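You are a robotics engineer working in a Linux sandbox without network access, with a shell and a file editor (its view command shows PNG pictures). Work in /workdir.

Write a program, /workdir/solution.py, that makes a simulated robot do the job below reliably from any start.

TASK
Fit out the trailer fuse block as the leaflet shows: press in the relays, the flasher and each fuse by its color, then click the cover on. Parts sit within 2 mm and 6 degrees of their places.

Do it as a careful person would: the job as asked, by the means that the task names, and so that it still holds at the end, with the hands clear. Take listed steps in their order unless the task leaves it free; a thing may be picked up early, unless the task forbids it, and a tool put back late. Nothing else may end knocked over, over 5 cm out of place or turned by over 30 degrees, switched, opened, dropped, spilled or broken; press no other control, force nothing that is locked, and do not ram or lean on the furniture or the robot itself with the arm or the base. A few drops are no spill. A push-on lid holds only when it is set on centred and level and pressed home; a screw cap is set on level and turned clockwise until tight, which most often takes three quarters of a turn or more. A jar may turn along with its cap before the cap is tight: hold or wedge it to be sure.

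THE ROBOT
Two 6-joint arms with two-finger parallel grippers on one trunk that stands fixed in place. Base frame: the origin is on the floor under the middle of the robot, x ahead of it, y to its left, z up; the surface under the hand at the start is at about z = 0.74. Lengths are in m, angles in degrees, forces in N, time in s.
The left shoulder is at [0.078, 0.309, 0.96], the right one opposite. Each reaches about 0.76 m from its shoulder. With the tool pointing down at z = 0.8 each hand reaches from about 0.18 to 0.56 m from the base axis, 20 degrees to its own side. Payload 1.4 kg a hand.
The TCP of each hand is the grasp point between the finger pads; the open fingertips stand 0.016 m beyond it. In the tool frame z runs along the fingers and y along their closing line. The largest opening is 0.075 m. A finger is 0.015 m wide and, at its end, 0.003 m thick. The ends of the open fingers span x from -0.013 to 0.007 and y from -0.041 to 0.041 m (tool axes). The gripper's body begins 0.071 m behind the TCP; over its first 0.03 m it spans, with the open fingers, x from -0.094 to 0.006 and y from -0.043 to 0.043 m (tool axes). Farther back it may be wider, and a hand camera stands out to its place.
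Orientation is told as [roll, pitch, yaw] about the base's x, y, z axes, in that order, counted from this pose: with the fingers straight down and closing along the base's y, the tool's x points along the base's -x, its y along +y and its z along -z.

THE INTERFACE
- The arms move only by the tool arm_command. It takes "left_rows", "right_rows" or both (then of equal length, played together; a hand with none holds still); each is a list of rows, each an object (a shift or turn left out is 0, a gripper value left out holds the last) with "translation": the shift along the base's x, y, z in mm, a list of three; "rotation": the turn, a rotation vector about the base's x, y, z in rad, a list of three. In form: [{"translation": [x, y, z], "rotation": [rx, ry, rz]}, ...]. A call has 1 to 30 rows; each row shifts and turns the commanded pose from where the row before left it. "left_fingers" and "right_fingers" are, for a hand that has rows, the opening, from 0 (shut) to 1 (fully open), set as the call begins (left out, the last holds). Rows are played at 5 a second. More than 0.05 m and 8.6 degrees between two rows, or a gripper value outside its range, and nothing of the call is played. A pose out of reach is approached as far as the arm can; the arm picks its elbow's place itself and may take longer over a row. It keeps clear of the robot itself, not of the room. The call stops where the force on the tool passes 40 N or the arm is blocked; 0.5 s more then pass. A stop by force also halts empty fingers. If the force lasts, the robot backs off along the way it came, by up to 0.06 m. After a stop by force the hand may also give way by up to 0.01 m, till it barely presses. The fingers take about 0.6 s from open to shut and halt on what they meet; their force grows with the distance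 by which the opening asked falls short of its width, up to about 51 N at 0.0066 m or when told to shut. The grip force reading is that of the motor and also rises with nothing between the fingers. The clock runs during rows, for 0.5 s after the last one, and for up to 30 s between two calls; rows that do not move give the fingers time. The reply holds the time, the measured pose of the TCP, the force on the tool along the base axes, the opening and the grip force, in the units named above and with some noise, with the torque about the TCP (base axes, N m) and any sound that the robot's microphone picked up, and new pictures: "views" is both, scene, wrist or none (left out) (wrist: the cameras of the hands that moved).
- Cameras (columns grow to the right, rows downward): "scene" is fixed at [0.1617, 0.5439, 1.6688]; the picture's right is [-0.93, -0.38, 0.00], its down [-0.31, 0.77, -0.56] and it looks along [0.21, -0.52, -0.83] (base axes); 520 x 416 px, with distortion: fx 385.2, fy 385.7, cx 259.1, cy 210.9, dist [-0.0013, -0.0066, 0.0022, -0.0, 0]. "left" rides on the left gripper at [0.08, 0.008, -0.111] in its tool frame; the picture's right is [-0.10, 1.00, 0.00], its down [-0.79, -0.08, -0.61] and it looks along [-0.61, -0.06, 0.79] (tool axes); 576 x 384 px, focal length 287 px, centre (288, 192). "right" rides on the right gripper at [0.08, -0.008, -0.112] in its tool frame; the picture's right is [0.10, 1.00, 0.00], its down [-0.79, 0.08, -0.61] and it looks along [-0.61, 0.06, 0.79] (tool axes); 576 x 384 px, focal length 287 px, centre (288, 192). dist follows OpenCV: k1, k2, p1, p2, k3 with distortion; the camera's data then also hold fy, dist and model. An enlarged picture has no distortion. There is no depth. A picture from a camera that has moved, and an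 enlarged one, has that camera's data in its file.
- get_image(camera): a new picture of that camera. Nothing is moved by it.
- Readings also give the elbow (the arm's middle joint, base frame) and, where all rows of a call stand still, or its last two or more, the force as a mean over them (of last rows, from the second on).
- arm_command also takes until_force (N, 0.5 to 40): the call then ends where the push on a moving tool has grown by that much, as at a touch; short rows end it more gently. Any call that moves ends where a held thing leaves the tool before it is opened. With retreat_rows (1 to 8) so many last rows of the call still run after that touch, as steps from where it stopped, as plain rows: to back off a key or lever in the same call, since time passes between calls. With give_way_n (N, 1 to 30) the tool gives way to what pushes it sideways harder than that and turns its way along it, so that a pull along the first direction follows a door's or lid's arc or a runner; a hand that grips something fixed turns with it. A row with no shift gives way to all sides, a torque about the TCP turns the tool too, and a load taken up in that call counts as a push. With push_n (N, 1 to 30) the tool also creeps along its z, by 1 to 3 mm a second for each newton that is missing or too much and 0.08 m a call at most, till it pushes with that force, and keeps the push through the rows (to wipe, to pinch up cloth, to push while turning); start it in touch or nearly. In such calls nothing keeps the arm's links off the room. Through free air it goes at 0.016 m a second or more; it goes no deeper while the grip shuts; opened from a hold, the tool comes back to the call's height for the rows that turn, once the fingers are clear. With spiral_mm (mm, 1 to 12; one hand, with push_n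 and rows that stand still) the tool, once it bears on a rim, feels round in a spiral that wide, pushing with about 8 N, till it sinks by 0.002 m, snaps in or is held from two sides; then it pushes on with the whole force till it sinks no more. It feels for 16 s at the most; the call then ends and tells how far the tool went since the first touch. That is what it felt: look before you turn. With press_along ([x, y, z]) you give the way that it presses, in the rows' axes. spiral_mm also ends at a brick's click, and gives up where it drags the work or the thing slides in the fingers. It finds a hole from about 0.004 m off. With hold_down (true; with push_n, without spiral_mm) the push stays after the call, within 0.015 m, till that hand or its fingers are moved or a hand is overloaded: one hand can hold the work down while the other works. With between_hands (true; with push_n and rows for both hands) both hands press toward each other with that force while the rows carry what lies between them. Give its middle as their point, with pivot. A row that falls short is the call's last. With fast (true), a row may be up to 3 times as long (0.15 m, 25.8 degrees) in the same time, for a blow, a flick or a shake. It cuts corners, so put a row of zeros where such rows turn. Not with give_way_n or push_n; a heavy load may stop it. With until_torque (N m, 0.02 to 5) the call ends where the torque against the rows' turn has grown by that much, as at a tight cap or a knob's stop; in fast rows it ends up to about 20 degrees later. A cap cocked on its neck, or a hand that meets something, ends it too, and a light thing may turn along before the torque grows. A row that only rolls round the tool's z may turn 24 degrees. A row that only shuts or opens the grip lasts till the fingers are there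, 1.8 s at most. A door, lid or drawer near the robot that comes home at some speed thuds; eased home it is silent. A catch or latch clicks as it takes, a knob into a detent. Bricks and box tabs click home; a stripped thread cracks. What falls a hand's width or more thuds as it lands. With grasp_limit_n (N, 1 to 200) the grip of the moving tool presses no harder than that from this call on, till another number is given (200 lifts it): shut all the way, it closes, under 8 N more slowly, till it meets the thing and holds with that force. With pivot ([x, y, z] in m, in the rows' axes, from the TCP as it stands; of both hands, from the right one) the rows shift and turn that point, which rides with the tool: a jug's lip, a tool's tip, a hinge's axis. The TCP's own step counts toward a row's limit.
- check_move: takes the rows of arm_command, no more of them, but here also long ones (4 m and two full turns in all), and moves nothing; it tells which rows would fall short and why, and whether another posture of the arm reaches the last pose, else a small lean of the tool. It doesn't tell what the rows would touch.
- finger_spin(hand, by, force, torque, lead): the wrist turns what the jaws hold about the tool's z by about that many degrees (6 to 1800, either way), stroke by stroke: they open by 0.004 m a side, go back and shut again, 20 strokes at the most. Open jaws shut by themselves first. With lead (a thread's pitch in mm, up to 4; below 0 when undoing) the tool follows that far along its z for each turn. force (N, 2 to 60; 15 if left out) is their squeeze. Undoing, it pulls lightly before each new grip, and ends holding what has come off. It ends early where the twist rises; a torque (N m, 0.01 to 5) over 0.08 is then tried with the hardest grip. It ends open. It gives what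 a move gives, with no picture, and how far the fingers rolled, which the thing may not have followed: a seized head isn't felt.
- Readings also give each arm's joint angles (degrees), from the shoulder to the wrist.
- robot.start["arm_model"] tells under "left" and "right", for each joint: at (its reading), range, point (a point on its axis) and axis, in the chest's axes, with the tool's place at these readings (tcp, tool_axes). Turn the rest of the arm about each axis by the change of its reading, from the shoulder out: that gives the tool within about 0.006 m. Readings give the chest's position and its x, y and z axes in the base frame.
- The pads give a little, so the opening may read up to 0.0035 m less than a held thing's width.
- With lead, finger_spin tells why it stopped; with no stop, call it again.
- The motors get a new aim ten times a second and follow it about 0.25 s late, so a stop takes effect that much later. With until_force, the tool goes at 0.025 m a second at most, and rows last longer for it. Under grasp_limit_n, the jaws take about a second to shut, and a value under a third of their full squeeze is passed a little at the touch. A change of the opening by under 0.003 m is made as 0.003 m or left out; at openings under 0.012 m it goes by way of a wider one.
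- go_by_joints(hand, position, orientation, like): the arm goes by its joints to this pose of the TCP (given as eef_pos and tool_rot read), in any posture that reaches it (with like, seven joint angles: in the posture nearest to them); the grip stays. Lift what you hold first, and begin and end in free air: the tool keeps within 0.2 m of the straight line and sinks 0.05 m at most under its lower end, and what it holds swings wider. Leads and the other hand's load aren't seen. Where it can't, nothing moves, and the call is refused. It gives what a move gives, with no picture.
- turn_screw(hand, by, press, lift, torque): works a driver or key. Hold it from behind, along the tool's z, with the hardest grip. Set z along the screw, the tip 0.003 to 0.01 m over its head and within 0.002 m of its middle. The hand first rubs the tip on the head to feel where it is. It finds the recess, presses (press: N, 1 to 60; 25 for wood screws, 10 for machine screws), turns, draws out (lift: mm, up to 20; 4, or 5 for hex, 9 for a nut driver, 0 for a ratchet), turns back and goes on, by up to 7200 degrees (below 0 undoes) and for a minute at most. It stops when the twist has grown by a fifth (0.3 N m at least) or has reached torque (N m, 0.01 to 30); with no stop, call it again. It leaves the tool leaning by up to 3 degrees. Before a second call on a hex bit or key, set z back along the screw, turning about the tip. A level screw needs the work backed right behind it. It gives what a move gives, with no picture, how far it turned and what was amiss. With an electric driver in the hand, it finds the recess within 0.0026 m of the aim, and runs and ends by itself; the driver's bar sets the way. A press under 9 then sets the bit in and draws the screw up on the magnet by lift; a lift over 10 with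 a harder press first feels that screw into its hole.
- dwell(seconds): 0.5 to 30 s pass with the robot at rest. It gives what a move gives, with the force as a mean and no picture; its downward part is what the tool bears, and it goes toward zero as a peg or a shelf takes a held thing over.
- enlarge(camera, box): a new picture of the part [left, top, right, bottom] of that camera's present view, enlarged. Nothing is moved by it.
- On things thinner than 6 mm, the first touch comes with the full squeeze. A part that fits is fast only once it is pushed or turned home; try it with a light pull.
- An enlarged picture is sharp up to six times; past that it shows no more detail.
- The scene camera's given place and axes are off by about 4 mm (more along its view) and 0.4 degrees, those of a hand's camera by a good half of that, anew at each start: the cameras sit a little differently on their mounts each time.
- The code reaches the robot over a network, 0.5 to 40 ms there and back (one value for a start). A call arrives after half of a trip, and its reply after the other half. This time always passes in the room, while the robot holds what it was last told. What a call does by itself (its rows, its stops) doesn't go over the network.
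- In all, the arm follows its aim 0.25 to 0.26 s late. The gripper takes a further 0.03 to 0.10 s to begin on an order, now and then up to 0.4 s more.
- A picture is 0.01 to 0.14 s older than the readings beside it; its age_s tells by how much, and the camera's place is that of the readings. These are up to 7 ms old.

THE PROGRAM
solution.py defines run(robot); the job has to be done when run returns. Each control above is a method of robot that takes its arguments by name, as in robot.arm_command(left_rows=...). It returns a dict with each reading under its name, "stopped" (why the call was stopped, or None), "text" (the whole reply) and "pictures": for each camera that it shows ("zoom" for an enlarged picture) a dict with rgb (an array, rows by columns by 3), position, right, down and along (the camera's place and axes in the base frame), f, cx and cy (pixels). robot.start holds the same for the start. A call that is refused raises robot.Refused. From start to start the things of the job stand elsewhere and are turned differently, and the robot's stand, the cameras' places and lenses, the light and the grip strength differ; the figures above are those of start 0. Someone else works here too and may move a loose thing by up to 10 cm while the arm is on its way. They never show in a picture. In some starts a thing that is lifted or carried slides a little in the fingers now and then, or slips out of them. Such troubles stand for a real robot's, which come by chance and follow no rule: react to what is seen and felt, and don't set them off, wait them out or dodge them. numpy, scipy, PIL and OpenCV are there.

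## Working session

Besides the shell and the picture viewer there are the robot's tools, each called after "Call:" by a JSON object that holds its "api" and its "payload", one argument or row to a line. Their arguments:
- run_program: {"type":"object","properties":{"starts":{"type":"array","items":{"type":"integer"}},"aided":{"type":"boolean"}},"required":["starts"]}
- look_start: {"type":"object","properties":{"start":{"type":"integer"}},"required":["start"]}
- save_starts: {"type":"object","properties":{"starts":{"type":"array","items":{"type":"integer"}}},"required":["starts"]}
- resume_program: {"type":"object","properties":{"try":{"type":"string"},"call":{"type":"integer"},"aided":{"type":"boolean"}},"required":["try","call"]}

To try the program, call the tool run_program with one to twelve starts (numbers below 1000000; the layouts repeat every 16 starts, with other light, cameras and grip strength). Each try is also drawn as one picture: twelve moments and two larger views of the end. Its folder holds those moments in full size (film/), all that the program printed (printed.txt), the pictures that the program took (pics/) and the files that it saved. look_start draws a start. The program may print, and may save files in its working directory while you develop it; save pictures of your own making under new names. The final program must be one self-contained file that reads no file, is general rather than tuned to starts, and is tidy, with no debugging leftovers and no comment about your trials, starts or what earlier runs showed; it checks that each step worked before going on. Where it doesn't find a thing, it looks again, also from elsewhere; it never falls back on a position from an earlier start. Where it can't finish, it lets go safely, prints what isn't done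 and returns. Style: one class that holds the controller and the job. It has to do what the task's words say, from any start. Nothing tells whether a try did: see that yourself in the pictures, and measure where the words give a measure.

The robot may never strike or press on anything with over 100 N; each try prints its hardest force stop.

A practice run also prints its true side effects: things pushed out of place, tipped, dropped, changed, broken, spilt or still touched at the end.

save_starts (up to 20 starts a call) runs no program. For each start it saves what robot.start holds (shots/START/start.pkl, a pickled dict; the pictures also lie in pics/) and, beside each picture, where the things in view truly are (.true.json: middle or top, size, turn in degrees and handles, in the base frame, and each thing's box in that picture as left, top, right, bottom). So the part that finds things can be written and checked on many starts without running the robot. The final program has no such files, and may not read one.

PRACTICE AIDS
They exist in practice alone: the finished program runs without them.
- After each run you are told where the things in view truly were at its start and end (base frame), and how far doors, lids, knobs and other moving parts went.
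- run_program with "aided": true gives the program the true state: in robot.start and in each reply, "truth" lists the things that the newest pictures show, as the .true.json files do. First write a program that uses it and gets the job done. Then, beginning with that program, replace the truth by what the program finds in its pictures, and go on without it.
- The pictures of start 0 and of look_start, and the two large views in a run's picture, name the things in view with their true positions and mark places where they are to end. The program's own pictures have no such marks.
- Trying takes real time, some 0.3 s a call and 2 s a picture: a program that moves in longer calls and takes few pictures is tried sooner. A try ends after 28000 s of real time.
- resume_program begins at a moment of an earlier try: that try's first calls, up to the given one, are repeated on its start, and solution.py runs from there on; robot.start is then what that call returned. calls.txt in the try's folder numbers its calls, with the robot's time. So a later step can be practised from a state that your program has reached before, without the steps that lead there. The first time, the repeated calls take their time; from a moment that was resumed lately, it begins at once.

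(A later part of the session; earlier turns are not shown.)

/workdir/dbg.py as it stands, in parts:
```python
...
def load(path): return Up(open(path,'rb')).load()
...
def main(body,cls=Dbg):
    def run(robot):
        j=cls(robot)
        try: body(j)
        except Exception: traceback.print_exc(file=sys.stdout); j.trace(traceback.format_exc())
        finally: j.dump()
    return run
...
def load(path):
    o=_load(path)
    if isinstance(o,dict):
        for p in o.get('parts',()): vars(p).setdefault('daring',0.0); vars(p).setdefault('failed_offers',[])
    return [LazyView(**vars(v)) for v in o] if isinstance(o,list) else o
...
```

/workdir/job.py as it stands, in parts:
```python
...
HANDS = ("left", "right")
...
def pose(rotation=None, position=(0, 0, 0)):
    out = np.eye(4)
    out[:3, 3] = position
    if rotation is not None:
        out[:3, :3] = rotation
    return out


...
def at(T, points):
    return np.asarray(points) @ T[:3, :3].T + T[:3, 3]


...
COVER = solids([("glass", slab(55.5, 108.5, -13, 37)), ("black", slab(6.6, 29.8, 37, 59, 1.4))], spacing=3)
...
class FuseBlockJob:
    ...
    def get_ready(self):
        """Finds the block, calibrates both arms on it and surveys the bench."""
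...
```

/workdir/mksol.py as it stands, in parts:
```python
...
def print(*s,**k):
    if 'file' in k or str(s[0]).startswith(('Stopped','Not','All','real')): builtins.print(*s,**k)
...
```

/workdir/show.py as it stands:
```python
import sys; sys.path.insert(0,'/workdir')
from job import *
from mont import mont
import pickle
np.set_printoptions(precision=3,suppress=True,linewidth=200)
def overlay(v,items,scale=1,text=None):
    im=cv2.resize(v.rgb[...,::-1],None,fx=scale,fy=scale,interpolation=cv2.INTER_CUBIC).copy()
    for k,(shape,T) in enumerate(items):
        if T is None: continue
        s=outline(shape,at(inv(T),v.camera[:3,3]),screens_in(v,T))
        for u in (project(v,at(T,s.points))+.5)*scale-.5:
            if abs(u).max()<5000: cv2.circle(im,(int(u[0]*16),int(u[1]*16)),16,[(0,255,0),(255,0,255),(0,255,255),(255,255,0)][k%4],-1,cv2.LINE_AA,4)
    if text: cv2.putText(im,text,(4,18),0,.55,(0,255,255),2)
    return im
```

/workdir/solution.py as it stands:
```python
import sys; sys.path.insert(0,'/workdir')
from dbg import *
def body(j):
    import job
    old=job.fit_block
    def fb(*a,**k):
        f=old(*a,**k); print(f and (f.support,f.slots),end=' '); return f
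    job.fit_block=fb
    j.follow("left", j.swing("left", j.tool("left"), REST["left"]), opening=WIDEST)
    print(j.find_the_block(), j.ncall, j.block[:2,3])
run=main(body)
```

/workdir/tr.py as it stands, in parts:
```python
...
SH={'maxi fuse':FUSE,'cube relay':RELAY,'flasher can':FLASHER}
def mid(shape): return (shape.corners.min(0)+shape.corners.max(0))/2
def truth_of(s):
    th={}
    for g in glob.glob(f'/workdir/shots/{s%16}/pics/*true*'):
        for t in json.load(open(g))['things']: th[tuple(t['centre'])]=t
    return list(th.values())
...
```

```bash
cd /workdir && sed -n 1900,2062p final_solution.py
```

```text
        """The block's pose from its labels and its open slots, or None."""
        arm, fits = self.arms["right"], []
        view.screens += [(block @ one.seat, planes) for one in self.parts if one.seated for planes in one.shape.planes[:2]]
        view.screens += [(view.tool @ arm.held, planes) for planes in (arm.load.shape.planes if arm.load else ())]
        for x, y in ((0, 0), (5, 0), (-5, 0), (0, 5), (0, -5), (10, 0), (-10, 0)):
            guess = block @ shift(x * MM, y * MM)
            visible = unhidden(view, at(guess, MARKS.points))
            fit = fit_block(view, inv(view.camera) @ guess, visible=visible, tilt=0.012) if visible.sum() > 30 else None
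            if (fit and fit.support > 0.45 * visible.sum()
                    and abs((inv(self.block) @ view.camera @ fit.pose)[1, 3]) < FUSE_PITCH * MM / 2):
                fits.append(fit)
                if fit.support > 0.8 * visible.sum():
                    break
        fit = max(fits, key=lambda one: one.support, default=None)
        return fit and view.camera @ fit.pose

    def block_by_filling(self, view, block):
        """The block's pose from the outlines of all its parts, or None."""
        arm = self.arms["right"]
        view.screens += [(view.tool @ arm.held, COVER.planes[1])] if arm.load else []
        starts = [match_outline(view, FILLING, [block], 0.015)[0][1], block]
        fits = [fit_shape(view, FILLING, start, doubt_of(8, 0.8), block, (3, 2, 1.5, 1)) for start in starts]
        fit = max(filter(None, fits), key=lambda one: one.hits.mean(), default=None)
        return fit.pose if fit and len(fit.hits) > 100 and fit.hits.mean() > 0.3 else None

    def sight_seat(self, part, block):
        """The block's pose from a close picture round the part's seat; the former one if that shows too little."""
        if part.shape is COVER:
            seen = self.block_by_filling(self.look("right", block[:3, 3], 1.25), block)
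        else:
            seen = self.block_by_marks(self.look("right", at(block, part.seat[:3, 3] * [0.5, 0.85, 1] + [-0.02, 0, 0]), 1.7), block)
        return block if seen is None else seen

    def over_seat(self, seat, height):
        """The tool's pose that puts the load's lowest point this high over the seat, with no needless turn."""
        arm, tool = self.arms["right"], self.tool("right")
        pins = arm.load.shape.pins
        ideal = seat @ shift(z=pins + height) @ inv(arm.held)
        if angle_between(tool, ideal) > (0.5 if arm.load.shape is COVER else 1.5):
            return ideal
        return shift(*at(seat, [0, 0, height]) - at(tool @ arm.held, [0, 0, -pins])) @ tool

    def pins_over(self, seat):
        """Where the middle of the load's lowest points is, in the seat's frame."""
        arm = self.arms["right"]
        return at(inv(seat) @ self.tool("right") @ arm.held, [0, 0, -arm.load.shape.pins])

    def push(self, force, wiggle=0.0):
        """Presses the right hand's load, or its fingers, straight down with about this force. True if a snap is heard.

        A wiggle turns the load by so many degrees in the way in which it most easily sits askew in the fingers."""
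        arm, tool = self.arms["right"], forward("right", self.arms["right"].motors)
        shape = arm.load and arm.load.shape
        J = jacobian("right", arm.motors, at(tool @ arm.held, [0, 0, -shape.pins]) if shape else at(tool, TIP))
        turning = np.linalg.solve(J, np.r_[0, 0, 0, wiggle * (UP if shape is FLASHER else tool[:3, 1])])
        way = np.degrees(np.linalg.solve(J, [0, 0, -MM, 0, 0, 0])) + turning
        lead = self.lead("right", arm.motors, np.clip(way / 0.01, -1, 1))
        self.send("right", [arm.motors + np.degrees(-J[2] * force / STIFFNESS) + turning + lead] * 2)
        return self.snapped

    def enter(self, part, spin, block, offset):
        """Leads the pins into their slots. Gives the block's pose and whether they went in."""
        arm = self.arms["right"]
        for _ in range(3):
            for heights in ((0.014,), (0.009, 0.005), (0.002,)):
                block = self.sight_seat(part, block) if heights[0] < 0.01 else block
                seat = shift(*offset) @ block @ part.seat @ spin
                for height in heights:
                    self.nudge("right", self.over_seat(seat, height))
            if (abs(self.pins_over(seat)[:2]) < (0.003 if part.shape is FUSE else 0.002, 0.0018)).all():
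                break
        for height in (-0.001, -0.004):
            self.nudge("right", self.over_seat(seat, height), free=False)
        if self.push(4) or self.push(7):
            return block, True
        block = self.sight_seat(part, block)
        self.check_hold("right", block)
        pins = self.pins_over(block @ part.seat @ spin)
        if pins[2] > -0.002:
            T = self.tool("right") @ arm.held
            T = self.sight_shift("right", at(T, [0, 0, -part.shape.pins]), -pins[2], 0.002) @ T
            arm.held = arm.taken = inv(self.tool("right")) @ T
        return block, pins[2] < -0.002

    def grip_higher(self, opening, least):
        """Leaves the load in its slots and grips it higher up, if the fingers end too near to its underside."""
        arm = self.arms["right"]
        over = at(inv(arm.held), TIP_ENDS)[:, 2].min()
        if over > least:
            return
        tool = self.tool("right")
        self.send("right", [arm.motors])
        self.send("right", [arm.motors] * 2, opening)
        self.close_in("right", shift(z=least + 0.004 - over) @ tool, UP, 0, 0.0017, 3, free=False)
        arm.held = arm.taken = squared_up(arm.load.shape, inv(self.tool("right")) @ tool @ arm.held)
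        self.send("right", [arm.motors] * 3, 0)
        self.check_hold("right")

    def press_in(self, part, spin, opening):
        """Carries the part to its seat and presses it home."""
        arm, block = self.arms["right"], self.block
        hover, pushes = (0.06, COVER_PUSHES) if part.shape is COVER else (0.035, PUSHES)
        need(self.travel("right", self.over_seat(block @ part.seat @ spin, hover)), "the way to the block is barred")
        block = self.sight_seat(part, block)
        self.check_hold("right", block)
        for height in np.arange(hover - 0.008, 0.018, -0.007):
            self.nudge("right", self.over_seat(block @ part.seat @ spin, height))
        self.snapped, least = False, 0.003
        for offset, roll in FLASHER_TRIES if part.shape is FLASHER else TRIES:
            aside = self.tool("right")[:3, 0] * [MM, MM, 0] * offset
            block, entered = self.enter(part, spin @ turn("z", roll), block, aside)
            if entered:
                self.grip_higher(opening, least)
                force, least = next((force for force, wiggle in pushes if self.push(force, wiggle)), None), 0.006
                if force:
                    self.push(min(force + 3, 31))
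                    part.pose, part.seated = self.block @ part.seat, True
                    self.let_go("right", opening, UP)
                    return self.check_seated(part, block)
            self.send("right", [arm.motors])
            self.glide("right", shift(z=0.02 - self.pins_over(block @ part.seat @ spin)[2]) @ self.tool("right"), 0.005)
            self.check_hold("right", block)
        raise Setback("it doesn't go in")

    def tamp(self, head):
        """Presses on this point of a part's head with the shut fingers."""
        arm, tool = self.arms["right"], self.tool("right")
        ends = at(tool, TIP_ENDS)
        goal = shift(*head - np.average(ends, 0, np.exp((head[2] - ends[:, 2]) / MM))) @ tool
        if (self.glide("right", shift(z=0.015) @ goal, 0.012, opening=0)
                and self.close_in("right", goal, UP, 0.007, 0.0015, 3)[0] < 0.003):
            for distance in (0.003, 0):
                self.close_in("right", goal, UP, distance, 0.002, 2, free=False)
            for force in (3, 8, 13, 17):
                if arm.aim is not None:
                    self.push(force)
            self.send("right", [arm.motors])
        self.withdraw("right", UP)
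        self.send("right", [arm.motors] * 2, WIDEST)

    def check_seated(self, part, block):
        """Looks whether the part sits home and level, and presses on it if not. One that stays proud is taken again."""
        for last in (False, True):
            tool = self.tool("right")
            self.travel("right", shift(*unit(tool[:3, 0] * [1, 1, 0]) * 0.03) @ tool)
            block = self.sight_seat(part, block)
            seat = block @ part.seat
            view = self.look_for("right", part, at(seat, part.shape.middle), 0.008, block)
            fit = track(view, part, seat, doubt_of((0.7, 0.7, 4), (2, 3, 2)), 0.006)
            if not fit or fit.rating < CONVINCING:
                return
            level, proud = (inv(seat) @ fit.pose)[2, 2:]
            if proud < 0.003 if last else proud < 0.0018 and level > np.cos(np.radians(4)):
                return
            if not last:
                self.tamp(at(fit.pose, [0, 0, part.shape.corners[:, 2].max()]))
        part.pose, part.seated = self.block @ inv(block) @ fit.pose, False
        raise Setback("it stands proud of its seat")

    # ------------------------------------------------------------ the whole job

    def step(self, part):
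        """Takes the part one step nearer to its seat, from wherever it is."""
```

```bash
cd /workdir && cat tr.py | head -60; cat mksol.py; python3 -c "
import pickle,glob,json
print(json.load(open(glob.glob('shots/3/pics/*scene*.true.json')[0])) if glob.glob('shots/3/pics/*scene*.true.json') else glob.glob('shots/3/*'))" | cut -c1-1500; sed -n 1,40p mock.py
```

```text
from show import *
import json,glob
SH={'maxi fuse':FUSE,'cube relay':RELAY,'flasher can':FLASHER}
def mid(shape): return (shape.corners.min(0)+shape.corners.max(0))/2
def truth_of(s):
    th={}
    for g in glob.glob(f'/workdir/shots/{s%16}/pics/*true*'):
        for t in json.load(open(g))['things']: th[tuple(t['centre'])]=t
    return list(th.values())
def truth_poses(t):
    sh=SH[t['name']]; c=np.array(t['centre'])
    if t['tilt']<20: return [shift(*c)@turn('z',t['yaw']+90)@shift(*-mid(sh))]
    return [shift(*c)@turn('z',t['yaw']+90+a)@turn('x',b*t['tilt'])@shift(*-mid(sh)) for a in(0,180) for b in(1,-1)]
"""self-contained tracing build -> solution.py"""
import subprocess,re
subprocess.run('./build.sh',shell=True)
d=open('dbg.py').read(); d=d[d.index('np.set_printoptions'):d.index('def quickcal')].replace("def load(path): return Up(open(path,'rb')).load()\n",'')
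d=re.sub(r"    def restore.*\n.*\n",'',d)
f=open('sol_full.py').read(); f=f[f.index('class Full'):]
open('solution.py','w').write(open('job.py').read()+'\nimport sys,time,pickle,traceback,builtins\n'+d+'''
def print(*s,**k):
    if 'file' in k or str(s[0]).startswith(('Stopped','Not','All','real')): builtins.print(*s,**k)
'''+f)
{'time_s': 0.0, 'things': [{'name': 'maxi fuse', 'centre': [0.382, -0.115, 0.744], 'size': [0.009, 0.029, 0.034], 'yaw': -8.0, 'tilt': 88, 'foot_top_z': [0.739, 0.749], 'box': [257, 215, 279, 231]}, {'name': 'maxi fuse', 'centre': [0.257, 0.098, 0.744], 'size': [0.009, 0.029, 0.034], 'yaw': 33.0, 'tilt': 88, 'foot_top_z': [0.739, 0.749], 'box': [305, 328, 334, 352]}, {'name': 'maxi fuse', 'centre': [0.254, -0.113, 0.744], 'size': [0.009, 0.029, 0.034], 'yaw': -154.0, 'tilt': 88, 'foot_top_z': [0.739, 0.749], 'box': [333, 227, 353, 244]}, {'name': 'maxi fuse', 'centre': [0.315, -0.021, 0.763], 'size': [0.009, 0.029, 0.034], 'yaw': -90.0, 'tilt': 0, 'foot_top_z': [0.745, 0.78], 'box': [286, 253, 306, 268]}, {'name': 'maxi fuse', 'centre': [0.235, -0.041, 0.744], 'size': [0.009, 0.029, 0.034], 'yaw': -65.0, 'tilt': 88, 'foot_top_z': [0.739, 0.749], 'box': [337, 261, 359, 282]}, {'name': 'maxi fuse', 'centre': [0.289, -0.264, 0.744], 'size': [0.009, 0.029, 0.034], 'yaw': -60.0, 'tilt': 88, 'foot_top_z': [0.739, 0.749]}, {'name': 'cube relay', 'centre': [0.37, 0.074, 0.754], 'size': [0.028, 0.028, 0.037], 'yaw': -163.0, 'tilt': 90, 'foot_top_z': [0.74, 0.768], 'box': [234, 296, 260, 323]}, {'name': 'cube relay', 'centre': [0.383, 0.012, 0.754], 'size': [0.028, 0.028, 0.037], 'yaw': 22.0, 'tilt': 90, 'foot_top_z': [0.74, 0.768], 'box': [236, 261, 262, 287]}, {'name': 'flasher can', 'centre': [0.479, -0.034, 0.755], 'size': [0.031, 0.031, 0.041], 'yaw':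 -22.0, 'tilt': 91, 'foot_top_
"""kinematic stand-in: exercises the logic without pictures. usage: mock.py variant layouts..."""
import sys,time,pickle,traceback
import job
from job import *
import t27
np.set_printoptions(precision=4,suppress=True,linewidth=220)
class Rob:
    class Refused(Exception): pass
    def __init__(s,st):
        s.q={h:np.delete(st[h+'_joint angles'],2) for h in HANDS}; s.aim={h:forward(h,s.q[h]) for h in HANDS}; s.gap={h:.075 for h in HANDS}; s.t=0; s.start=s.reply()
    def reply(s,text=''):
        r=dict(stopped=None,text=text,clock=s.t)
        for h in HANDS:
            T=forward(h,s.q[h]); r.update({h+'_eef_pos':T[:3,3],h+'_tool_rot':Rotation.from_matrix((T@DOWN)[:3,:3]).as_euler('xyz',degrees=True),h+'_joint angles':np.insert(s.q[h],2,0),h+'_finger_gap':s.gap[h],h+'_wrist_force':[0,0,0]})
        return r
    def go_by_joints(s,hand,position,orientation):
        s.aim[hand]=pose(Rotation.from_euler('xyz',orientation,degrees=True).as_matrix(),position)@DOWN; return s.reply()
    def arm_command(s,**k):
        for h in HANDS:
            if h+'_fingers' in k: s.gap[h]=k[h+'_fingers']*.075 or s.j.arms[h].width-.001
            for row in k.get(h+'_rows',[]):
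                T=s.aim[h]; s.aim[h]=T=pose(rot(row['rotation'])@T[:3,:3],T[:3,3]+np.array(row['translation'])*MM); a=inverse(h,T); s.t+=.2
                if not joint_room(a)>-.01: return s.reply('falls short')
                F=FRICTION+DRAG*abs(weight_on(h,s.q[h])); s.q[h]=a-np.clip(a-s.q[h],-F,F)
        s.t+=.5; return s.reply()
    def get_image(s,camera): return dict(s.reply(),pictures={k:dict(rgb=np.zeros((384,576,3),np.uint8),f=287,cx=288,cy=192) for k in(camera,'zoom')})
    def enlarge(s,camera,box): return s.get_image(camera)
job.track=lambda v,p,T,d,r: SimpleNamespace(pose=T,rating=.7)
job.recognise=lambda v,p,pt,r: None
class J(FuseBlockJob):
    def trace(s,*w):
        print('t%.0f'%s.robot.t,*w,file=s.tf,flush=True)
        if w[0] in('plan','meeting','staging'): s.log.append(w[0][0]+(('%.0f'%w[2]+w[3][0]) if w[0]=='plan' else '%.0f'%w[1]))
        if w[0] in('SETBACK','stopped'): s.log.append('!'+str(w[2])[:22])
    def sight_seat(s,p,b): return s.block
    def push(s,f,w=0): return f>=13
    def search(s,p):
        p.n=getattr(p,'n',0)+1
        if p.n>2: raise LookupError('lost')
        p.pose=p.was
```

```bash
cd /workdir && cat > early.py <<'EOF'
import sys; sys.path.insert(0,'/workdir')
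from dbg import *
import json,glob
from tr import truth_of,truth_poses,SH,mid
def body(j):
    try: j.get_ready()
    except LookupError as e: print('FAILED',e); return
    cands=[truth_of(s) for s in range(16)]
    def err(p,th):
        ts=[t for t in th if 'leaf' not in t['name'] and SH.get(t['name'],COVER) is p.shape]
        if not ts: return 9,None
        d=[np.linalg.norm((at(p.pose,mid(p.shape))-t['centre'])[:2]) for t in ts]; k=int(np.argmin(d)); return d[k],ts[k]
    found=[p for p in j.parts if p.pose is not None]
    s=int(np.argmin([sum(min(err(p,th)[0],.05) for p in found) for th in cands]))
    out=[]
    for p in j.parts:
        if p.pose is None: out.append(p.name+' MISSING'); continue
        d,t=err(p,cands[s])
        if d>.009: out.append('%s off %.0f'%(p.name,d*1000))
        elif p.shape is not COVER:
            tilt=np.degrees(np.arccos(p.pose[2,2]))
            if abs(tilt-t['tilt'])>15: out.append('%s tilt %.0f/%d'%(p.name,tilt,t['tilt']))
    print('L%d'%s,'racks',len(j.racks),'leaf',j.leaflet is not None,'sights',[sum(x.hand==h for x in j.sightings) for h in HANDS],j.ncall,*out)
run=main(body)
EOF
cp early.py solution.py; cat dbg.py | grep -n "real %" 
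```

```text
47:        print('real %.0f s'%(time.time()-s.t0))
```

Call:
{"api": "run_program", "payload": {
  "starts": [141,142,143,144,145,148,149,150,151,152,154,155],
  "aided": true
}}

```text
start 141: the program ran to its end; ended at 153 s after 92 calls; force stops 0; side effects: none; picture: runs/046_start141/film.png
truly, at the start (base frame, m): maxi fuse middle [0.328, -0.05, 0.744], turned 21.0 degrees; maxi fuse middle [0.487, 0.287, 0.744], turned 1.0 degrees; maxi fuse middle [0.54, 0.037, 0.744], turned 55.0 degrees; maxi fuse middle [0.3, 0.082, 0.744], turned 66.0 degrees; maxi fuse middle [0.309, 0.236, 0.744], turned -81.0 degrees; maxi fuse middle [0.365, 0.053, 0.763], turned -90.0 degrees; cube relay middle [0.422, 0.147, 0.754], turned 1.0 degrees; cube relay middle [0.574, 0.15, 0.754], turned -129.0 degrees; flasher can middle [0.347, -0.146, 0.755], turned 143.0 degrees; fuse cover middle [0.434, -0.417, 0.776], turned 171.0 degrees; fuse leaflet middle [0.727, 0.097, 0.873], turned -88.0 degrees
truly, at the end (base frame, m): maxi fuse middle [0.328, -0.05, 0.744], turned 21.0 degrees; maxi fuse middle [0.487, 0.287, 0.744], turned 1.0 degrees; maxi fuse middle [0.3, 0.082, 0.744], turned 66.0 degrees; maxi fuse middle [0.309, 0.236, 0.744], turned -81.0 degrees; maxi fuse middle [0.365, 0.053, 0.763], turned -90.0 degrees; cube relay middle [0.422, 0.147, 0.754], turned 1.0 degrees; cube relay middle [0.574, 0.15, 0.754], turned -129.0 degrees; flasher can middle [0.347, -0.146, 0.755], turned 143.0 degrees; fuse cover middle [0.434, -0.417, 0.776], turned 171.0 degrees; fuse leaflet middle [0.727, 0.097, 0.873], turned -88.0 degrees; motor leaflet middle [0.716, -0.35, 0.873], turned 90.0 degrees
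L13 racks 2 leaf True sights [6, 6] 92
real 296 s

start 142: the program ran to its end; ended at 142 s after 94 calls; force stops 0; side effects: none; picture: runs/046_start142/film.png
truly, at the start (base frame, m): maxi fuse middle [0.265, -0.009, 0.763], turned -90.0 degrees; maxi fuse middle [0.206, 0.176, 0.744], turned -109.0 degrees; maxi fuse middle [0.226, -0.164, 0.744], turned 97.0 degrees; maxi fuse middle [0.424, 0.169, 0.744], turned 18.0 degrees; maxi fuse middle [0.331, 0.065, 0.744], turned -126.0 degrees; maxi fuse middle [0.265, -0.047, 0.763], turned -90.0 degrees; cube relay middle [0.362, 0.212, 0.754], turned -179.0 degrees; cube relay middle [0.493, 0.043, 0.754], turned -48.0 degrees; flasher can middle [0.275, -0.318, 0.755], turned 141.0 degrees; fuse cover middle [0.31, -0.485, 0.776], turned 77.0 degrees; fuse leaflet middle [0.647, 0.0, 0.873], turned -92.0 degrees; motor leaflet middle [0.616, -0.45, 0.873], turned 90.0 degrees
truly, at the end (base frame, m): maxi fuse middle [0.265, -0.009, 0.763], turned -90.0 degrees; maxi fuse middle [0.206, 0.176, 0.744], turned -109.0 degrees; maxi fuse middle [0.226, -0.164, 0.744], turned 97.0 degrees; maxi fuse middle [0.424, 0.169, 0.744], turned 18.0 degrees; maxi fuse middle [0.331, 0.065, 0.744], turned -126.0 degrees; maxi fuse middle [0.265, -0.047, 0.763], turned -90.0 degrees; cube relay middle [0.362, 0.212, 0.754], turned -179.0 degrees; cube relay middle [0.493, 0.043, 0.754], turned -48.0 degrees; flasher can middle [0.275, -0.318, 0.755], turned 141.0 degrees; fuse cover middle [0.31, -0.485, 0.776], turned 77.0 degrees; fuse leaflet middle [0.647, 0.0, 0.873], turned -92.0 degrees; motor leaflet middle [0.616, -0.45, 0.873], turned 90.0 degrees
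L14 racks 2 leaf True sights [5, 6] 94
real 271 s

start 143: the program ran to its end; ended at 164 s after 100 calls; force stops 0; side effects: none; picture: runs/046_start143/film.png
truly, at the start (base frame, m): maxi fuse middle [0.387, -0.044, 0.744], turned 60.0 degrees; maxi fuse middle [0.412, 0.079, 0.744], turned -82.0 degrees; maxi fuse middle [0.406, -0.218, 0.744], turned -45.0 degrees; maxi fuse middle [0.516, -0.024, 0.744], turned 94.0 degrees; maxi fuse middle [0.506, 0.133, 0.744], turned 178.0 degrees; maxi fuse middle [0.512, -0.133, 0.744], turned 62.0 degrees; cube relay middle [0.555, 0.157, 0.754], turned 95.0 degrees; cube relay middle [0.585, 0.035, 0.765], turned -90.0 degrees; flasher can middle [0.475, -0.208, 0.755], turned -124.0 degrees; fuse cover middle [0.544, -0.516, 0.776], turned 154.0 degrees
truly, at the end (base frame, m): maxi fuse middle [0.387, -0.044, 0.744], turned 60.0 degrees; maxi fuse middle [0.406, -0.218, 0.744], turned -45.0 degrees; maxi fuse middle [0.516, -0.024, 0.744], turned 94.0 degrees; maxi fuse middle [0.506, 0.133, 0.744], turned 178.0 degrees; maxi fuse middle [0.512, -0.133, 0.744], turned 62.0 degrees; cube relay middle [0.555, 0.157, 0.754], turned 95.0 degrees; cube relay middle [0.585, 0.035, 0.765], turned -90.0 degrees; flasher can middle [0.475, -0.208, 0.755], turned -124.0 degrees; fuse cover middle [0.544, -0.516, 0.776], turned 154.0 degrees; fuse leaflet middle [0.853, -0.009, 0.873], turned -87.0 degrees; motor leaflet middle [0.816, -0.45, 0.873], turned 90.0 degrees
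L15 racks 2 leaf True sights [7, 6] 100
real 321 s

start 144: the program ran to its end; ended at 166 s after 99 calls; force stops 0; side effects: none; picture: runs/046_start144/film.png
truly, at the start (base frame, m): maxi fuse middle [0.415, -0.009, 0.763], turned -90.0 degrees; maxi fuse middle [0.48, 0.136, 0.744], turned -150.0 degrees; maxi fuse middle [0.337, -0.203, 0.744], turned 54.0 degrees; maxi fuse middle [0.366, -0.085, 0.744], turned -177.0 degrees; maxi fuse middle [0.356, 0.002, 0.744], turned -105.0 degrees; maxi fuse middle [0.415, -0.047, 0.763], turned -90.0 degrees; cube relay middle [0.573, 0.213, 0.754], turned -8.0 degrees; cube relay middle [0.535, 0.035, 0.765], turned -90.0 degrees; flasher can middle [0.621, -0.041, 0.755], turned -15.0 degrees; fuse cover middle [0.516, -0.555, 0.776], turned 70.0 degrees
truly, at the end (base frame, m): maxi fuse middle [0.415, -0.009, 0.763], turned -90.0 degrees; maxi fuse middle [0.48, 0.136, 0.744], turned -150.0 degrees; maxi fuse middle [0.337, -0.203, 0.744], turned 54.0 degrees; maxi fuse middle [0.366, -0.085, 0.744], turned -177.0 degrees; maxi fuse middle [0.356, 0.002, 0.744], turned -105.0 degrees; maxi fuse middle [0.415, -0.047, 0.763], turned -90.0 degrees; cube relay middle [0.573, 0.213, 0.754], turned -8.0 degrees; cube relay middle [0.535, 0.035, 0.765], turned -90.0 degrees; flasher can middle [0.621, -0.041, 0.755], turned -15.0 degrees; fuse cover middle [0.516, -0.555, 0.776], turned 70.0 degrees; fuse leaflet middle [0.786, -0.007, 0.873], turned -92.0 degrees; motor leaflet middle [0.766, -0.45, 0.873], turned 90.0 degrees
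L0 racks 2 leaf True sights [6, 6] 99
real 300 s

start 145: the program ran to its end; ended at 149 s after 92 calls; force stops 0; side effects: none; picture: runs/046_start145/film.png
truly, at the start (base frame, m): maxi fuse middle [0.302, 0.05, 0.744], turned -1.0 degrees; maxi fuse middle [0.301, 0.257, 0.744], turned 139.0 degrees; maxi fuse middle [0.365, 0.015, 0.763], turned -90.0 degrees; maxi fuse middle [0.285, 0.099, 0.744], turned -92.0 degrees; maxi fuse middle [0.316, 0.175, 0.744], turned -117.0 degrees; maxi fuse middle [0.311, -0.094, 0.744], turned -51.0 degrees; cube relay middle [0.529, 0.234, 0.754], turned 81.0 degrees; cube relay middle [0.415, 0.151, 0.754], turned 93.0 degrees; flasher can middle [0.389, -0.244, 0.755], turned -121.0 degrees; fuse cover middle [0.438, -0.386, 0.776], turned 10.0 degrees
truly, at the end (base frame, m): maxi fuse middle [0.302, 0.05, 0.744], turned -1.0 degrees; maxi fuse middle [0.301, 0.257, 0.744], turned 139.0 degrees; maxi fuse middle [0.365, 0.015, 0.763], turned -90.0 degrees; maxi fuse middle [0.285, 0.099, 0.744], turned -92.0 degrees; maxi fuse middle [0.316, 0.175, 0.744], turned -117.0 degrees; maxi fuse middle [0.311, -0.094, 0.744], turned -51.0 degrees; cube relay middle [0.529, 0.234, 0.754], turned 81.0 degrees; cube relay middle [0.415, 0.151, 0.754], turned 93.0 degrees; flasher can middle [0.389, -0.244, 0.755], turned -121.0 degrees; fuse cover middle [0.438, -0.386, 0.776], turned 10.0 degrees; fuse leaflet middle [0.703, 0.113, 0.873], turned -99.0 degrees; motor leaflet middle [0.716, -0.35, 0.873], turned 90.0 degrees
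L1 racks 2 leaf True sights [6, 6] 92 purple fuse MISSING
real 296 s

start 148: the program ran to its end; ended at 136 s after 91 calls; force stops 0; side effects: none; picture: runs/046_start148/film.png
truly, at the start (base frame, m): maxi fuse middle [0.373, 0.107, 0.744], turned -95.0 degrees; maxi fuse middle [0.238, 0.266, 0.744], turned -180.0 degrees; maxi fuse middle [0.255, 0.054, 0.744], turned -159.0 degrees; maxi fuse middle [0.26, 0.118, 0.744], turned -106.0 degrees; maxi fuse middle [0.373, 0.22, 0.744], turned 110.0 degrees; maxi fuse middle [0.314, -0.063, 0.744], turned -28.0 degrees; cube relay middle [0.547, 0.243, 0.754], turned 91.0 degrees; cube relay middle [0.513, 0.177, 0.754], turned -100.0 degrees; flasher can middle [0.507, 0.09, 0.755], turned 75.0 degrees; fuse cover middle [0.392, -0.409, 0.776], turned -113.0 degrees; fuse leaflet middle [0.681, 0.178, 0.873], turned -89.0 degrees
truly, at the end (base frame, m): maxi fuse middle [0.373, 0.107, 0.744], turned -95.0 degrees; maxi fuse middle [0.238, 0.266, 0.744], turned -180.0 degrees; maxi fuse middle [0.26, 0.118, 0.744], turned -106.0 degrees; maxi fuse middle [0.373, 0.22, 0.744], turned 110.0 degrees; maxi fuse middle [0.314, -0.063, 0.744], turned -28.0 degrees; cube relay middle [0.547, 0.243, 0.754], turned 91.0 degrees; cube relay middle [0.513, 0.177, 0.754], turned -100.0 degrees; flasher can middle [0.507, 0.09, 0.755], turned 75.0 degrees; fuse cover middle [0.392, -0.409, 0.776], turned -113.0 degrees; fuse leaflet middle [0.681, 0.178, 0.873], turned -89.0 degrees; motor leaflet middle [0.666, -0.3, 0.873], turned 90.0 degrees; slotted rotor middle [0.87, 0.075, 0.788], turned 90.0 degrees; motor bearing middle [0.87, 0.133, 0.768], turned 90.0 degrees; air nipple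 middle [0.87, 0.285, 0.769], turned 90.0 degrees
L4 racks 2 leaf True sights [6, 6] 91
real 268 s

start 149: the program ran to its end; ended at 184 s after 107 calls; force stops 0; side effects: none; picture: runs/046_start149/film.png
truly, at the start (base frame, m): maxi fuse middle [0.289, 0.106, 0.744], turned 0.0 degrees; maxi fuse middle [0.365, 0.227, 0.744], turned -142.0 degrees; maxi fuse middle [0.384, -0.112, 0.744], turned 73.0 degrees; maxi fuse middle [0.428, 0.125, 0.744], turned -14.0 degrees; maxi fuse middle [0.305, 0.205, 0.744], turned -102.0 degrees; maxi fuse middle [0.383, 0.005, 0.763], turned -85.0 degrees; cube relay middle [0.469, 0.228, 0.754], turned -165.0 degrees; cube relay middle [0.584, 0.11, 0.754], turned -156.0 degrees; flasher can middle [0.533, 0.024, 0.755], turned -105.0 degrees; fuse cover middle [0.422, -0.45, 0.776], turned -18.0 degrees
truly, at the end (base frame, m): maxi fuse middle [0.289, 0.106, 0.744], turned 0.0 degrees; maxi fuse middle [0.365, 0.227, 0.744], turned -142.0 degrees; maxi fuse middle [0.428, 0.125, 0.744], turned -14.0 degrees; maxi fuse middle [0.305, 0.205, 0.744], turned -102.0 degrees; maxi fuse middle [0.383, 0.005, 0.763], turned -85.0 degrees; cube relay middle [0.469, 0.228, 0.754], turned -165.0 degrees; cube relay middle [0.584, 0.11, 0.754], turned -156.0 degrees; flasher can middle [0.533, 0.024, 0.755], turned -105.0 degrees; fuse cover middle [0.422, -0.45, 0.776], turned -18.0 degrees; fuse leaflet middle [0.76, 0.043, 0.873], turned -90.0 degrees; exhaust muffler middle [0.92, 0.135, 0.768], turned 90.0 degrees; air nipple middle [0.92, 0.185, 0.769], turned 90.0 degrees; scrap tray middle [0.47, -0.92, 0.754], turned -90.0 degrees
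L5 racks 2 leaf True sights [6, 6] 107
real 337 s

start 150: the program ran to its end; ended at 182 s after 109 calls; force stops 0; side effects: none; picture: runs/046_start150/film.png
truly, at the start (base frame, m): maxi fuse middle [0.256, 0.015, 0.744], turned 32.0 degrees; maxi fuse middle [0.395, 0.22, 0.744], turned -98.0 degrees; maxi fuse middle [0.346, -0.189, 0.744], turned 37.0 degrees; maxi fuse middle [0.247, -0.064, 0.744], turned 19.0 degrees; maxi fuse middle [0.357, 0.106, 0.744], turned 170.0 degrees; maxi fuse middle [0.356, -0.106, 0.744], turned -32.0 degrees; cube relay middle [0.5, 0.148, 0.754], turned 126.0 degrees; cube relay middle [0.435, 0.085, 0.765], turned -90.0 degrees; flasher can middle [0.495, 0.039, 0.755], turned 156.0 degrees; fuse cover middle [0.372, -0.413, 0.776], turned -2.0 degrees; fuse leaflet middle [0.651, 0.074, 0.873], turned -88.0 degrees
truly, at the end (base frame, m): maxi fuse middle [0.256, 0.015, 0.744], turned 32.0 degrees; maxi fuse middle [0.395, 0.22, 0.744], turned -98.0 degrees; maxi fuse middle [0.346, -0.189, 0.744], turned 37.0 degrees; maxi fuse middle [0.247, -0.064, 0.744], turned 19.0 degrees; maxi fuse middle [0.356, -0.106, 0.744], turned -32.0 degrees; cube relay middle [0.5, 0.148, 0.754], turned 126.0 degrees; cube relay middle [0.435, 0.085, 0.765], turned -90.0 degrees; flasher can middle [0.495, 0.039, 0.755], turned 156.0 degrees; fuse cover middle [0.372, -0.413, 0.776], turned -2.0 degrees; fuse leaflet middle [0.651, 0.074, 0.873], turned -88.0 degrees
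L6 racks 2 leaf True sights [6, 6] 109
real 321 s

start 151: the program ran to its end; ended at 150 s after 92 calls; force stops 0; side effects: none; picture: runs/046_start151/film.png
truly, at the start (base frame, m): maxi fuse middle [0.266, 0.131, 0.744], turned 6.0 degrees; maxi fuse middle [0.381, 0.311, 0.744], turned -103.0 degrees; maxi fuse middle [0.295, -0.032, 0.744], turned -110.0 degrees; maxi fuse middle [0.3, 0.187, 0.744], turned -44.0 degrees; maxi fuse middle [0.412, 0.057, 0.744], turned -3.0 degrees; maxi fuse middle [0.285, 0.071, 0.744], turned -166.0 degrees; cube relay middle [0.528, 0.293, 0.754], turned -135.0 degrees; cube relay middle [0.441, 0.157, 0.754], turned 134.0 degrees; flasher can middle [0.446, 0.267, 0.755], turned 70.0 degrees; fuse cover middle [0.432, -0.452, 0.776], turned 136.0 degrees
truly, at the end (base frame, m): maxi fuse middle [0.381, 0.311, 0.744], turned -103.0 degrees; maxi fuse middle [0.295, -0.032, 0.744], turned -110.0 degrees; maxi fuse middle [0.3, 0.187, 0.744], turned -44.0 degrees; maxi fuse middle [0.412, 0.057, 0.744], turned -3.0 degrees; cube relay middle [0.528, 0.293, 0.754], turned -135.0 degrees; cube relay middle [0.441, 0.157, 0.754], turned 134.0 degrees; flasher can middle [0.446, 0.267, 0.755], turned 70.0 degrees; fuse cover middle [0.432, -0.452, 0.776], turned 136.0 degrees; fuse leaflet middle [0.731, 0.111, 0.873], turned -105.0 degrees
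L7 racks 2 leaf True sights [6, 6] 92
real 296 s

start 152: the program ran to its end; ended at 253 s after 125 calls; force stops 0; side effects: none; picture: runs/046_start152/film.png
truly, at the start (base frame, m): maxi fuse middle [0.315, 0.041, 0.763], turned -90.0 degrees; maxi fuse middle [0.243, 0.218, 0.744], turned 28.0 degrees; maxi fuse middle [0.267, -0.057, 0.744], turned -167.0 degrees; maxi fuse middle [0.232, 0.109, 0.744], turned 128.0 degrees; maxi fuse middle [0.42, 0.262, 0.744], turned 140.0 degrees; maxi fuse middle [0.235, 0.007, 0.744], turned -174.0 degrees; cube relay middle [0.493, 0.092, 0.754], turned -19.0 degrees; cube relay middle [0.435, 0.085, 0.765], turned -90.0 degrees; flasher can middle [0.505, -0.025, 0.755], turned -6.0 degrees; fuse cover middle [0.421, -0.456, 0.776], turned -143.0 degrees; fuse leaflet middle [0.679, 0.065, 0.873], turned -84.0 degrees
truly, at the end (base frame, m): maxi fuse middle [0.315, 0.041, 0.763], turned -90.0 degrees; maxi fuse middle [0.267, -0.057, 0.744], turned -167.0 degrees; maxi fuse middle [0.232, 0.109, 0.744], turned 128.0 degrees; maxi fuse middle [0.42, 0.262, 0.744], turned 140.0 degrees; maxi fuse middle [0.235, 0.007, 0.744], turned -174.0 degrees; cube relay middle [0.493, 0.092, 0.754], turned -19.0 degrees; cube relay middle [0.435, 0.085, 0.765], turned -90.0 degrees; flasher can middle [0.505, -0.025, 0.755], turned -6.0 degrees; fuse cover middle [0.421, -0.456, 0.776], turned -143.0 degrees; fuse leaflet middle [0.679, 0.065, 0.873], turned -84.0 degrees; slotted rotor middle [0.87, -0.025, 0.788], turned 90.0 degrees; motor bearing middle [0.87, 0.033, 0.768], turned 90.0 degrees; motor leaflet middle [0.666, -0.4, 0.873], turned 90.0 degrees; motor manifold middle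 [0.88, -0.18, 0.777], turned 90.0 degrees
L8 racks 2 leaf True sights [6, 6] 125 left relay off 12
real 433 s

start 154: the program ran to its end; ended at 151 s after 92 calls; force stops 0; side effects: none; picture: runs/046_start154/film.png
truly, at the start (base frame, m): maxi fuse middle [0.303, -0.017, 0.744], turned -140.0 degrees; maxi fuse middle [0.307, 0.217, 0.744], turned -37.0 degrees; maxi fuse middle [0.287, -0.152, 0.744], turned -10.0 degrees; maxi fuse middle [0.308, 0.045, 0.744], turned -44.0 degrees; maxi fuse middle [0.287, 0.139, 0.744], turned 174.0 degrees; maxi fuse middle [0.384, -0.215, 0.744], turned -39.0 degrees; cube relay middle [0.542, 0.206, 0.754], turned -21.0 degrees; cube relay middle [0.573, 0.084, 0.754], turned 7.0 degrees; flasher can middle [0.304, -0.218, 0.755], turned -5.0 degrees; fuse cover middle [0.429, -0.573, 0.776], turned -162.0 degrees; fuse leaflet middle [0.728, 0.089, 0.873], turned -90.0 degrees
truly, at the end (base frame, m): maxi fuse middle [0.303, -0.017, 0.744], turned -140.0 degrees; maxi fuse middle [0.307, 0.217, 0.744], turned -37.0 degrees; maxi fuse middle [0.287, -0.152, 0.744], turned -10.0 degrees; maxi fuse middle [0.287, 0.139, 0.744], turned 174.0 degrees; maxi fuse middle [0.384, -0.215, 0.744], turned -39.0 degrees; cube relay middle [0.542, 0.206, 0.754], turned -21.0 degrees; cube relay middle [0.573, 0.084, 0.754], turned 7.0 degrees; flasher can middle [0.304, -0.218, 0.755], turned -5.0 degrees; fuse cover middle [0.429, -0.573, 0.776], turned -162.0 degrees; fuse leaflet middle [0.728, 0.089, 0.873], turned -90.0 degrees
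L10 racks 2 leaf True sights [6, 6] 92
real 287 s

start 155: the program ran to its end; ended at 160 s after 97 calls; force stops 0; side effects: none; picture: runs/046_start155/film.png
truly, at the start (base frame, m): maxi fuse middle [0.395, -0.09, 0.744], turned -147.0 degrees; maxi fuse middle [0.3, 0.21, 0.744], turned 70.0 degrees; maxi fuse middle [0.286, -0.143, 0.744], turned 128.0 degrees; maxi fuse middle [0.29, 0.039, 0.744], turned -27.0 degrees; maxi fuse middle [0.298, 0.125, 0.744], turned 163.0 degrees; maxi fuse middle [0.29, -0.048, 0.744], turned -108.0 degrees; cube relay middle [0.409, 0.053, 0.754], turned 6.0 degrees; cube relay middle [0.485, 0.085, 0.765], turned -90.0 degrees; flasher can middle [0.558, 0.185, 0.755], turned -148.0 degrees; fuse cover middle [0.459, -0.48, 0.776], turned 129.0 degrees
truly, at the end (base frame, m): maxi fuse middle [0.395, -0.09, 0.744], turned -147.0 degrees; maxi fuse middle [0.3, 0.21, 0.744], turned 70.0 degrees; maxi fuse middle [0.286, -0.143, 0.744], turned 128.0 degrees; maxi fuse middle [0.29, 0.039, 0.744], turned -27.0 degrees; maxi fuse middle [0.298, 0.125, 0.744], turned 163.0 degrees; maxi fuse middle [0.29, -0.048, 0.744], turned -108.0 degrees; cube relay middle [0.485, 0.085, 0.765], turned -90.0 degrees; flasher can middle [0.558, 0.185, 0.755], turned -148.0 degrees; fuse cover middle [0.459, -0.48, 0.776], turned 129.0 degrees; fuse leaflet middle [0.757, 0.074, 0.873], turned -88.0 degrees
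L11 racks 2 leaf True sights [6, 6] 97 left relay off 15
real 303 s
```

```bash
cd /workdir && for s in 145 152 155; do echo == $s; grep -v "sight_block\|calib\|block" runs/046_start$s/trace.txt | cut -c1-130 | tail -45 | grep -i "ident\|lead\|exam" | head -42; done | head -90; cat ov2.py | head -30
```

```text
== 145
#65 t112.8 identify cover right [ 0.438 -0.389  0.758] (np.float64(0.88), [434.3, -386.6, 751.2, 0.0, 0.3, 99.6])
#68 t116.8 identify red fuse left [0.366 0.012 0.758] (np.float64(0.67), [363.8, 14.0, 755.7, -0.9, -5.2, 0.3])
#71 t120.8 identify green fuse left [0.3   0.252 0.758] (np.float64(0.58), [295.5, 261.9, 741.7, 81.8, 38.7, 36.0])
#74 t124.3 identify yellow fuse left [0.289 0.05  0.758] (np.float64(0.63), [304.4, 49.6, 742.7, 67.2, -68.8, -71.8])
#77 t127.6 identify purple fuse left [ 0.304 -0.094  0.758] (np.float64(0.26), [314.4, -99.8, 737.6, 30.5, -113.2, -98.0])
#80 t131.8 identify blue fuse left [0.311 0.182 0.758] (np.float64(0.6), [311.7, 171.5, 741.5, 29.6, 111.5, 115.3])
#83 t134.9 identify orange fuse left [0.279 0.104 0.758] (np.float64(0.59), [282.1, 94.5, 742.9, -7.2, -126.6, -127.2])
#86 t138.5 identify left relay left [0.522 0.233 0.758] (np.float64(0.51), [527.2, 244.0, 749.3, -10.5, -124.9, 122.4])
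#89 t142.6 identify right relay left [0.407 0.141 0.758] (np.float64(0.57), [415.9, 161.3, 751.4, -2.0, 126.7, -125.3])
#92 t148.3 identify flasher right [ 0.379 -0.242  0.758] (np.float64(0.62), [377.1, -240.8, 755.5, 74.9, 57.5, 47.7])
== 152
#66 t116.9 identify red fuse left [ 0.267 -0.053  0.758] (np.float64(0.67), [258.6, -55.4, 744.0, 63.4, 77.8, 79.3])
#69 t121.3 identify green fuse left [0.234 0.219 0.758] (np.float64(0.58), [241.7, 223.4, 742.5, 79.4, -46.5, -49.0])
#72 t124.6 identify yellow fuse left [0.315 0.043 0.758] (np.float64(0.67), [312.0, 43.8, 756.4, -5.2, 0.4, 179.7])
#75 t128.0 identify purple fuse left [0.233 0.011 0.758] (np.float64(0.58), [226.5, 7.8, 744.8, 65.6, 73.2, 73.4])
#78 t132.4 identify blue fuse left [0.416 0.264 0.758] (np.float64(0.62), [410.8, 269.7, 742.0, 82.2, 39.1, 39.2])
#81 t136.2 identify orange fuse left [0.231 0.107 0.758] (np.float64(0.61), [224.6, 115.0, 743.6, 84.3, 30.2, 28.3])
#84 t139.5 identify left relay left [0.414 0.196 0.758] (np.float64(0.11), [423.0, 210.7, 754.4, -3.4, 129.1, -124.8])
#85 t139.5 identify left relay left [0.414 0.196 0.758] (np.float64(0.05), [417.9, 248.4, 754.2, -46.0, 97.7, -96.8])
#88 t151.4 identify left relay left [0.428 0.15  0.758] (np.float64(0.08), [416.9, 147.4, 782.2, -175.7, -1.5, -2.4])
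#89 t151.4 identify left relay left [0.428 0.15  0.758] (np.float64(0.48), [483.9, 98.3, 737.5, -0.9, -2.4, -19.1])
#92 t162.8 identify right relay left [0.414 0.196 0.758] (np.float64(0.09), [423.8, 210.6, 754.3, -2.6, 129.1, -124.3])
#93 t162.8 identify right relay left [0.414 0.196 0.758] (np.float64(0.09), [423.5, 210.8, 754.7, -3.3, 129.4, -125.0])
#96 t175.5 identify right relay left [0.471 0.138 0.758] (np.float64(-0.01), [449.4, 113.8, 756.1, -0.5, 4.2, -12.5])
#97 t175.5 identify right relay left [0.471 0.138 0.758] (np.float64(0.49), [478.3, 100.2, 751.5, -0.4, -4.5, -18.4])
#100 t186.3 identify right relay left [0.281 0.015 0.758] (np.float64(-0.0), [254.7, 6.8, 753.6, -1.4, 91.5, -0.3])
#101 t186.3 identify right relay left [0.281 0.015 0.758] (np.float64(-0.11), [288.9, 71.3, 753.4, 49.9, -80.1, 50.3])
#104 t198.0 identify right relay left [0.363 0.03  0.758] (np.float64(-0.03), [375.9, 44.4, 754.7, -0.7, 90.0, -0.2])
#105 t198.0 identify right relay left [0.363 0.03  0.758] (np.float64(-0.02), [366.5, 61.5, 754.1, -0.2, 90.5, 1.0])
#108 t206.7 identify right relay right [ 0.431 -0.428  0.758] (np.float64(0.02), [431.8, -425.8, 754.1, -103.4, -37.9, -105.1])
#109 t206.7 identify right relay right [ 0.431 -0.428  0.758] (np.float64(0.12), [403.9, -446.0, 750.8, 1.8, -4.5, 127.6])
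#112 t215.9 identify right relay right [ 0.396 -0.166  0.758] (np.float64(0.28), [385.3, -158.8, 771.2, 5.9, 5.2, -178.9])
#113 t215.9 identify right relay right [ 0.396 -0.166  0.758] (np.float64(0.33), [385.3, -160.2, 772.6, 7.2, 0.4, -179.8])
#116 t225.0 identify right relay right [ 0.396 -0.264  0.758] (np.float64(0.3), [385.7, -259.7, 773.3, 7.0, 2.5, -179.1])
#117 t225.0 identify right relay right [ 0.396 -0.264  0.758] (np.float64(0.23), [385.6, -227.6, 773.8, 7.8, 1.7, -179.3])
#120 t235.7 identify right relay left [0.428 0.15  0.758] (np.float64(-0.1), [416.1, 151.6, 754.3, 126.3, 2.3, -125.9])
#121 t235.7 identify right relay left [0.428 0.15  0.758] (np.float64(0.47), [433.6, 90.2, 756.8, 1.9, -7.7, -0.7])
#125 t252.7 identify flasher right [ 0.501 -0.012  0.758] (np.float64(0.83), [507.6, -11.2, 762.0, 91.7, 8.5, -7.6])
== 155
#69 t122.6 identify cover right [ 0.454 -0.477  0.758] (np.float64(0.53), [460.6, -485.0, 751.9, -0.7, 0.5, 39.4])
#72 t127.2 identify red fuse right [ 0.288 -0.154  0.758] (np.float64(0.72), [282.5, -141.8, 745.6, 84.2, 30.9, 28.2])
#75 t130.9 identify green fuse left [0.289 0.202 0.758] (np.float64(0.67), [296.2, 211.5, 742.2, 90.5, -14.4, -16.9])
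#78 t133.9 identify yellow fuse right [ 0.396 -0.089  0.758] (np.float64(0.68), [391.0, -94.1, 742.6, 47.6, 90.7, 94.2])
#81 t137.0 identify purple fuse right [ 0.287 -0.044  0.758] (np.float64(0.77), [287.2, -54.3, 746.6, 19.9, 115.6, 122.8])
#85 t144.1 identify blue fuse left [0.296 0.12  0.758] (np.float64(0.79), [290.2, 123.8, 742.6, 74.4, 56.5, 55.1])
#88 t146.9 identify orange fuse left [0.275 0.036 0.758] (np.float64(0.74), [290.7, 32.1, 742.4, 52.0, -88.0, -89.6])
#91 t150.1 identify left relay left [0.406 0.051 0.758] (np.float64(0.5), [386.7, 48.2, 751.4, -71.5, 63.0, -65.6])
#94 t154.6 identify right relay left [0.5   0.094 0.758] (np.float64(0.66), [482.6, 83.2, 754.3, -0.7, -1.2, -0.2])
#97 t159.6 identify flasher left [0.558 0.178 0.758] (np.float64(0.81), [560.8, 177.6, 753.9, 44.2, -102.6, -103.0])
# ov2.py RUN cols scale call call ...
from dbg import *
from show import overlay,mont
import glob
d=glob.glob(f'runs/{sys.argv[1]}')[0]; V=load(d+'/views.pkl'); ims=[]
for a in sys.argv[4:]:
    lo,hi=map(int,(a+'-'+a).split('-')[:2])
    for v in V:
        if lo<=v.call<=hi:
            f=getattr(v,'fit',None); ims.append(overlay(v,[(v.shape,f.pose)] if f else [],1,'%d %s %s %s'%(v.call,v.hand[0],v.who,'%.2f'%f.rating if f else '')))
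print(len(ims)); mont(ims,int(sys.argv[2]),float(sys.argv[3]))
```

```bash
cd /workdir && python3 ov2.py 046_start152 3 0.62 83 87-89 96-97 113 120-121 && cp v/a.png v/b.png && python3 ov2.py 046_start145 2 0.8 76-77 
```

```text
9
2
```

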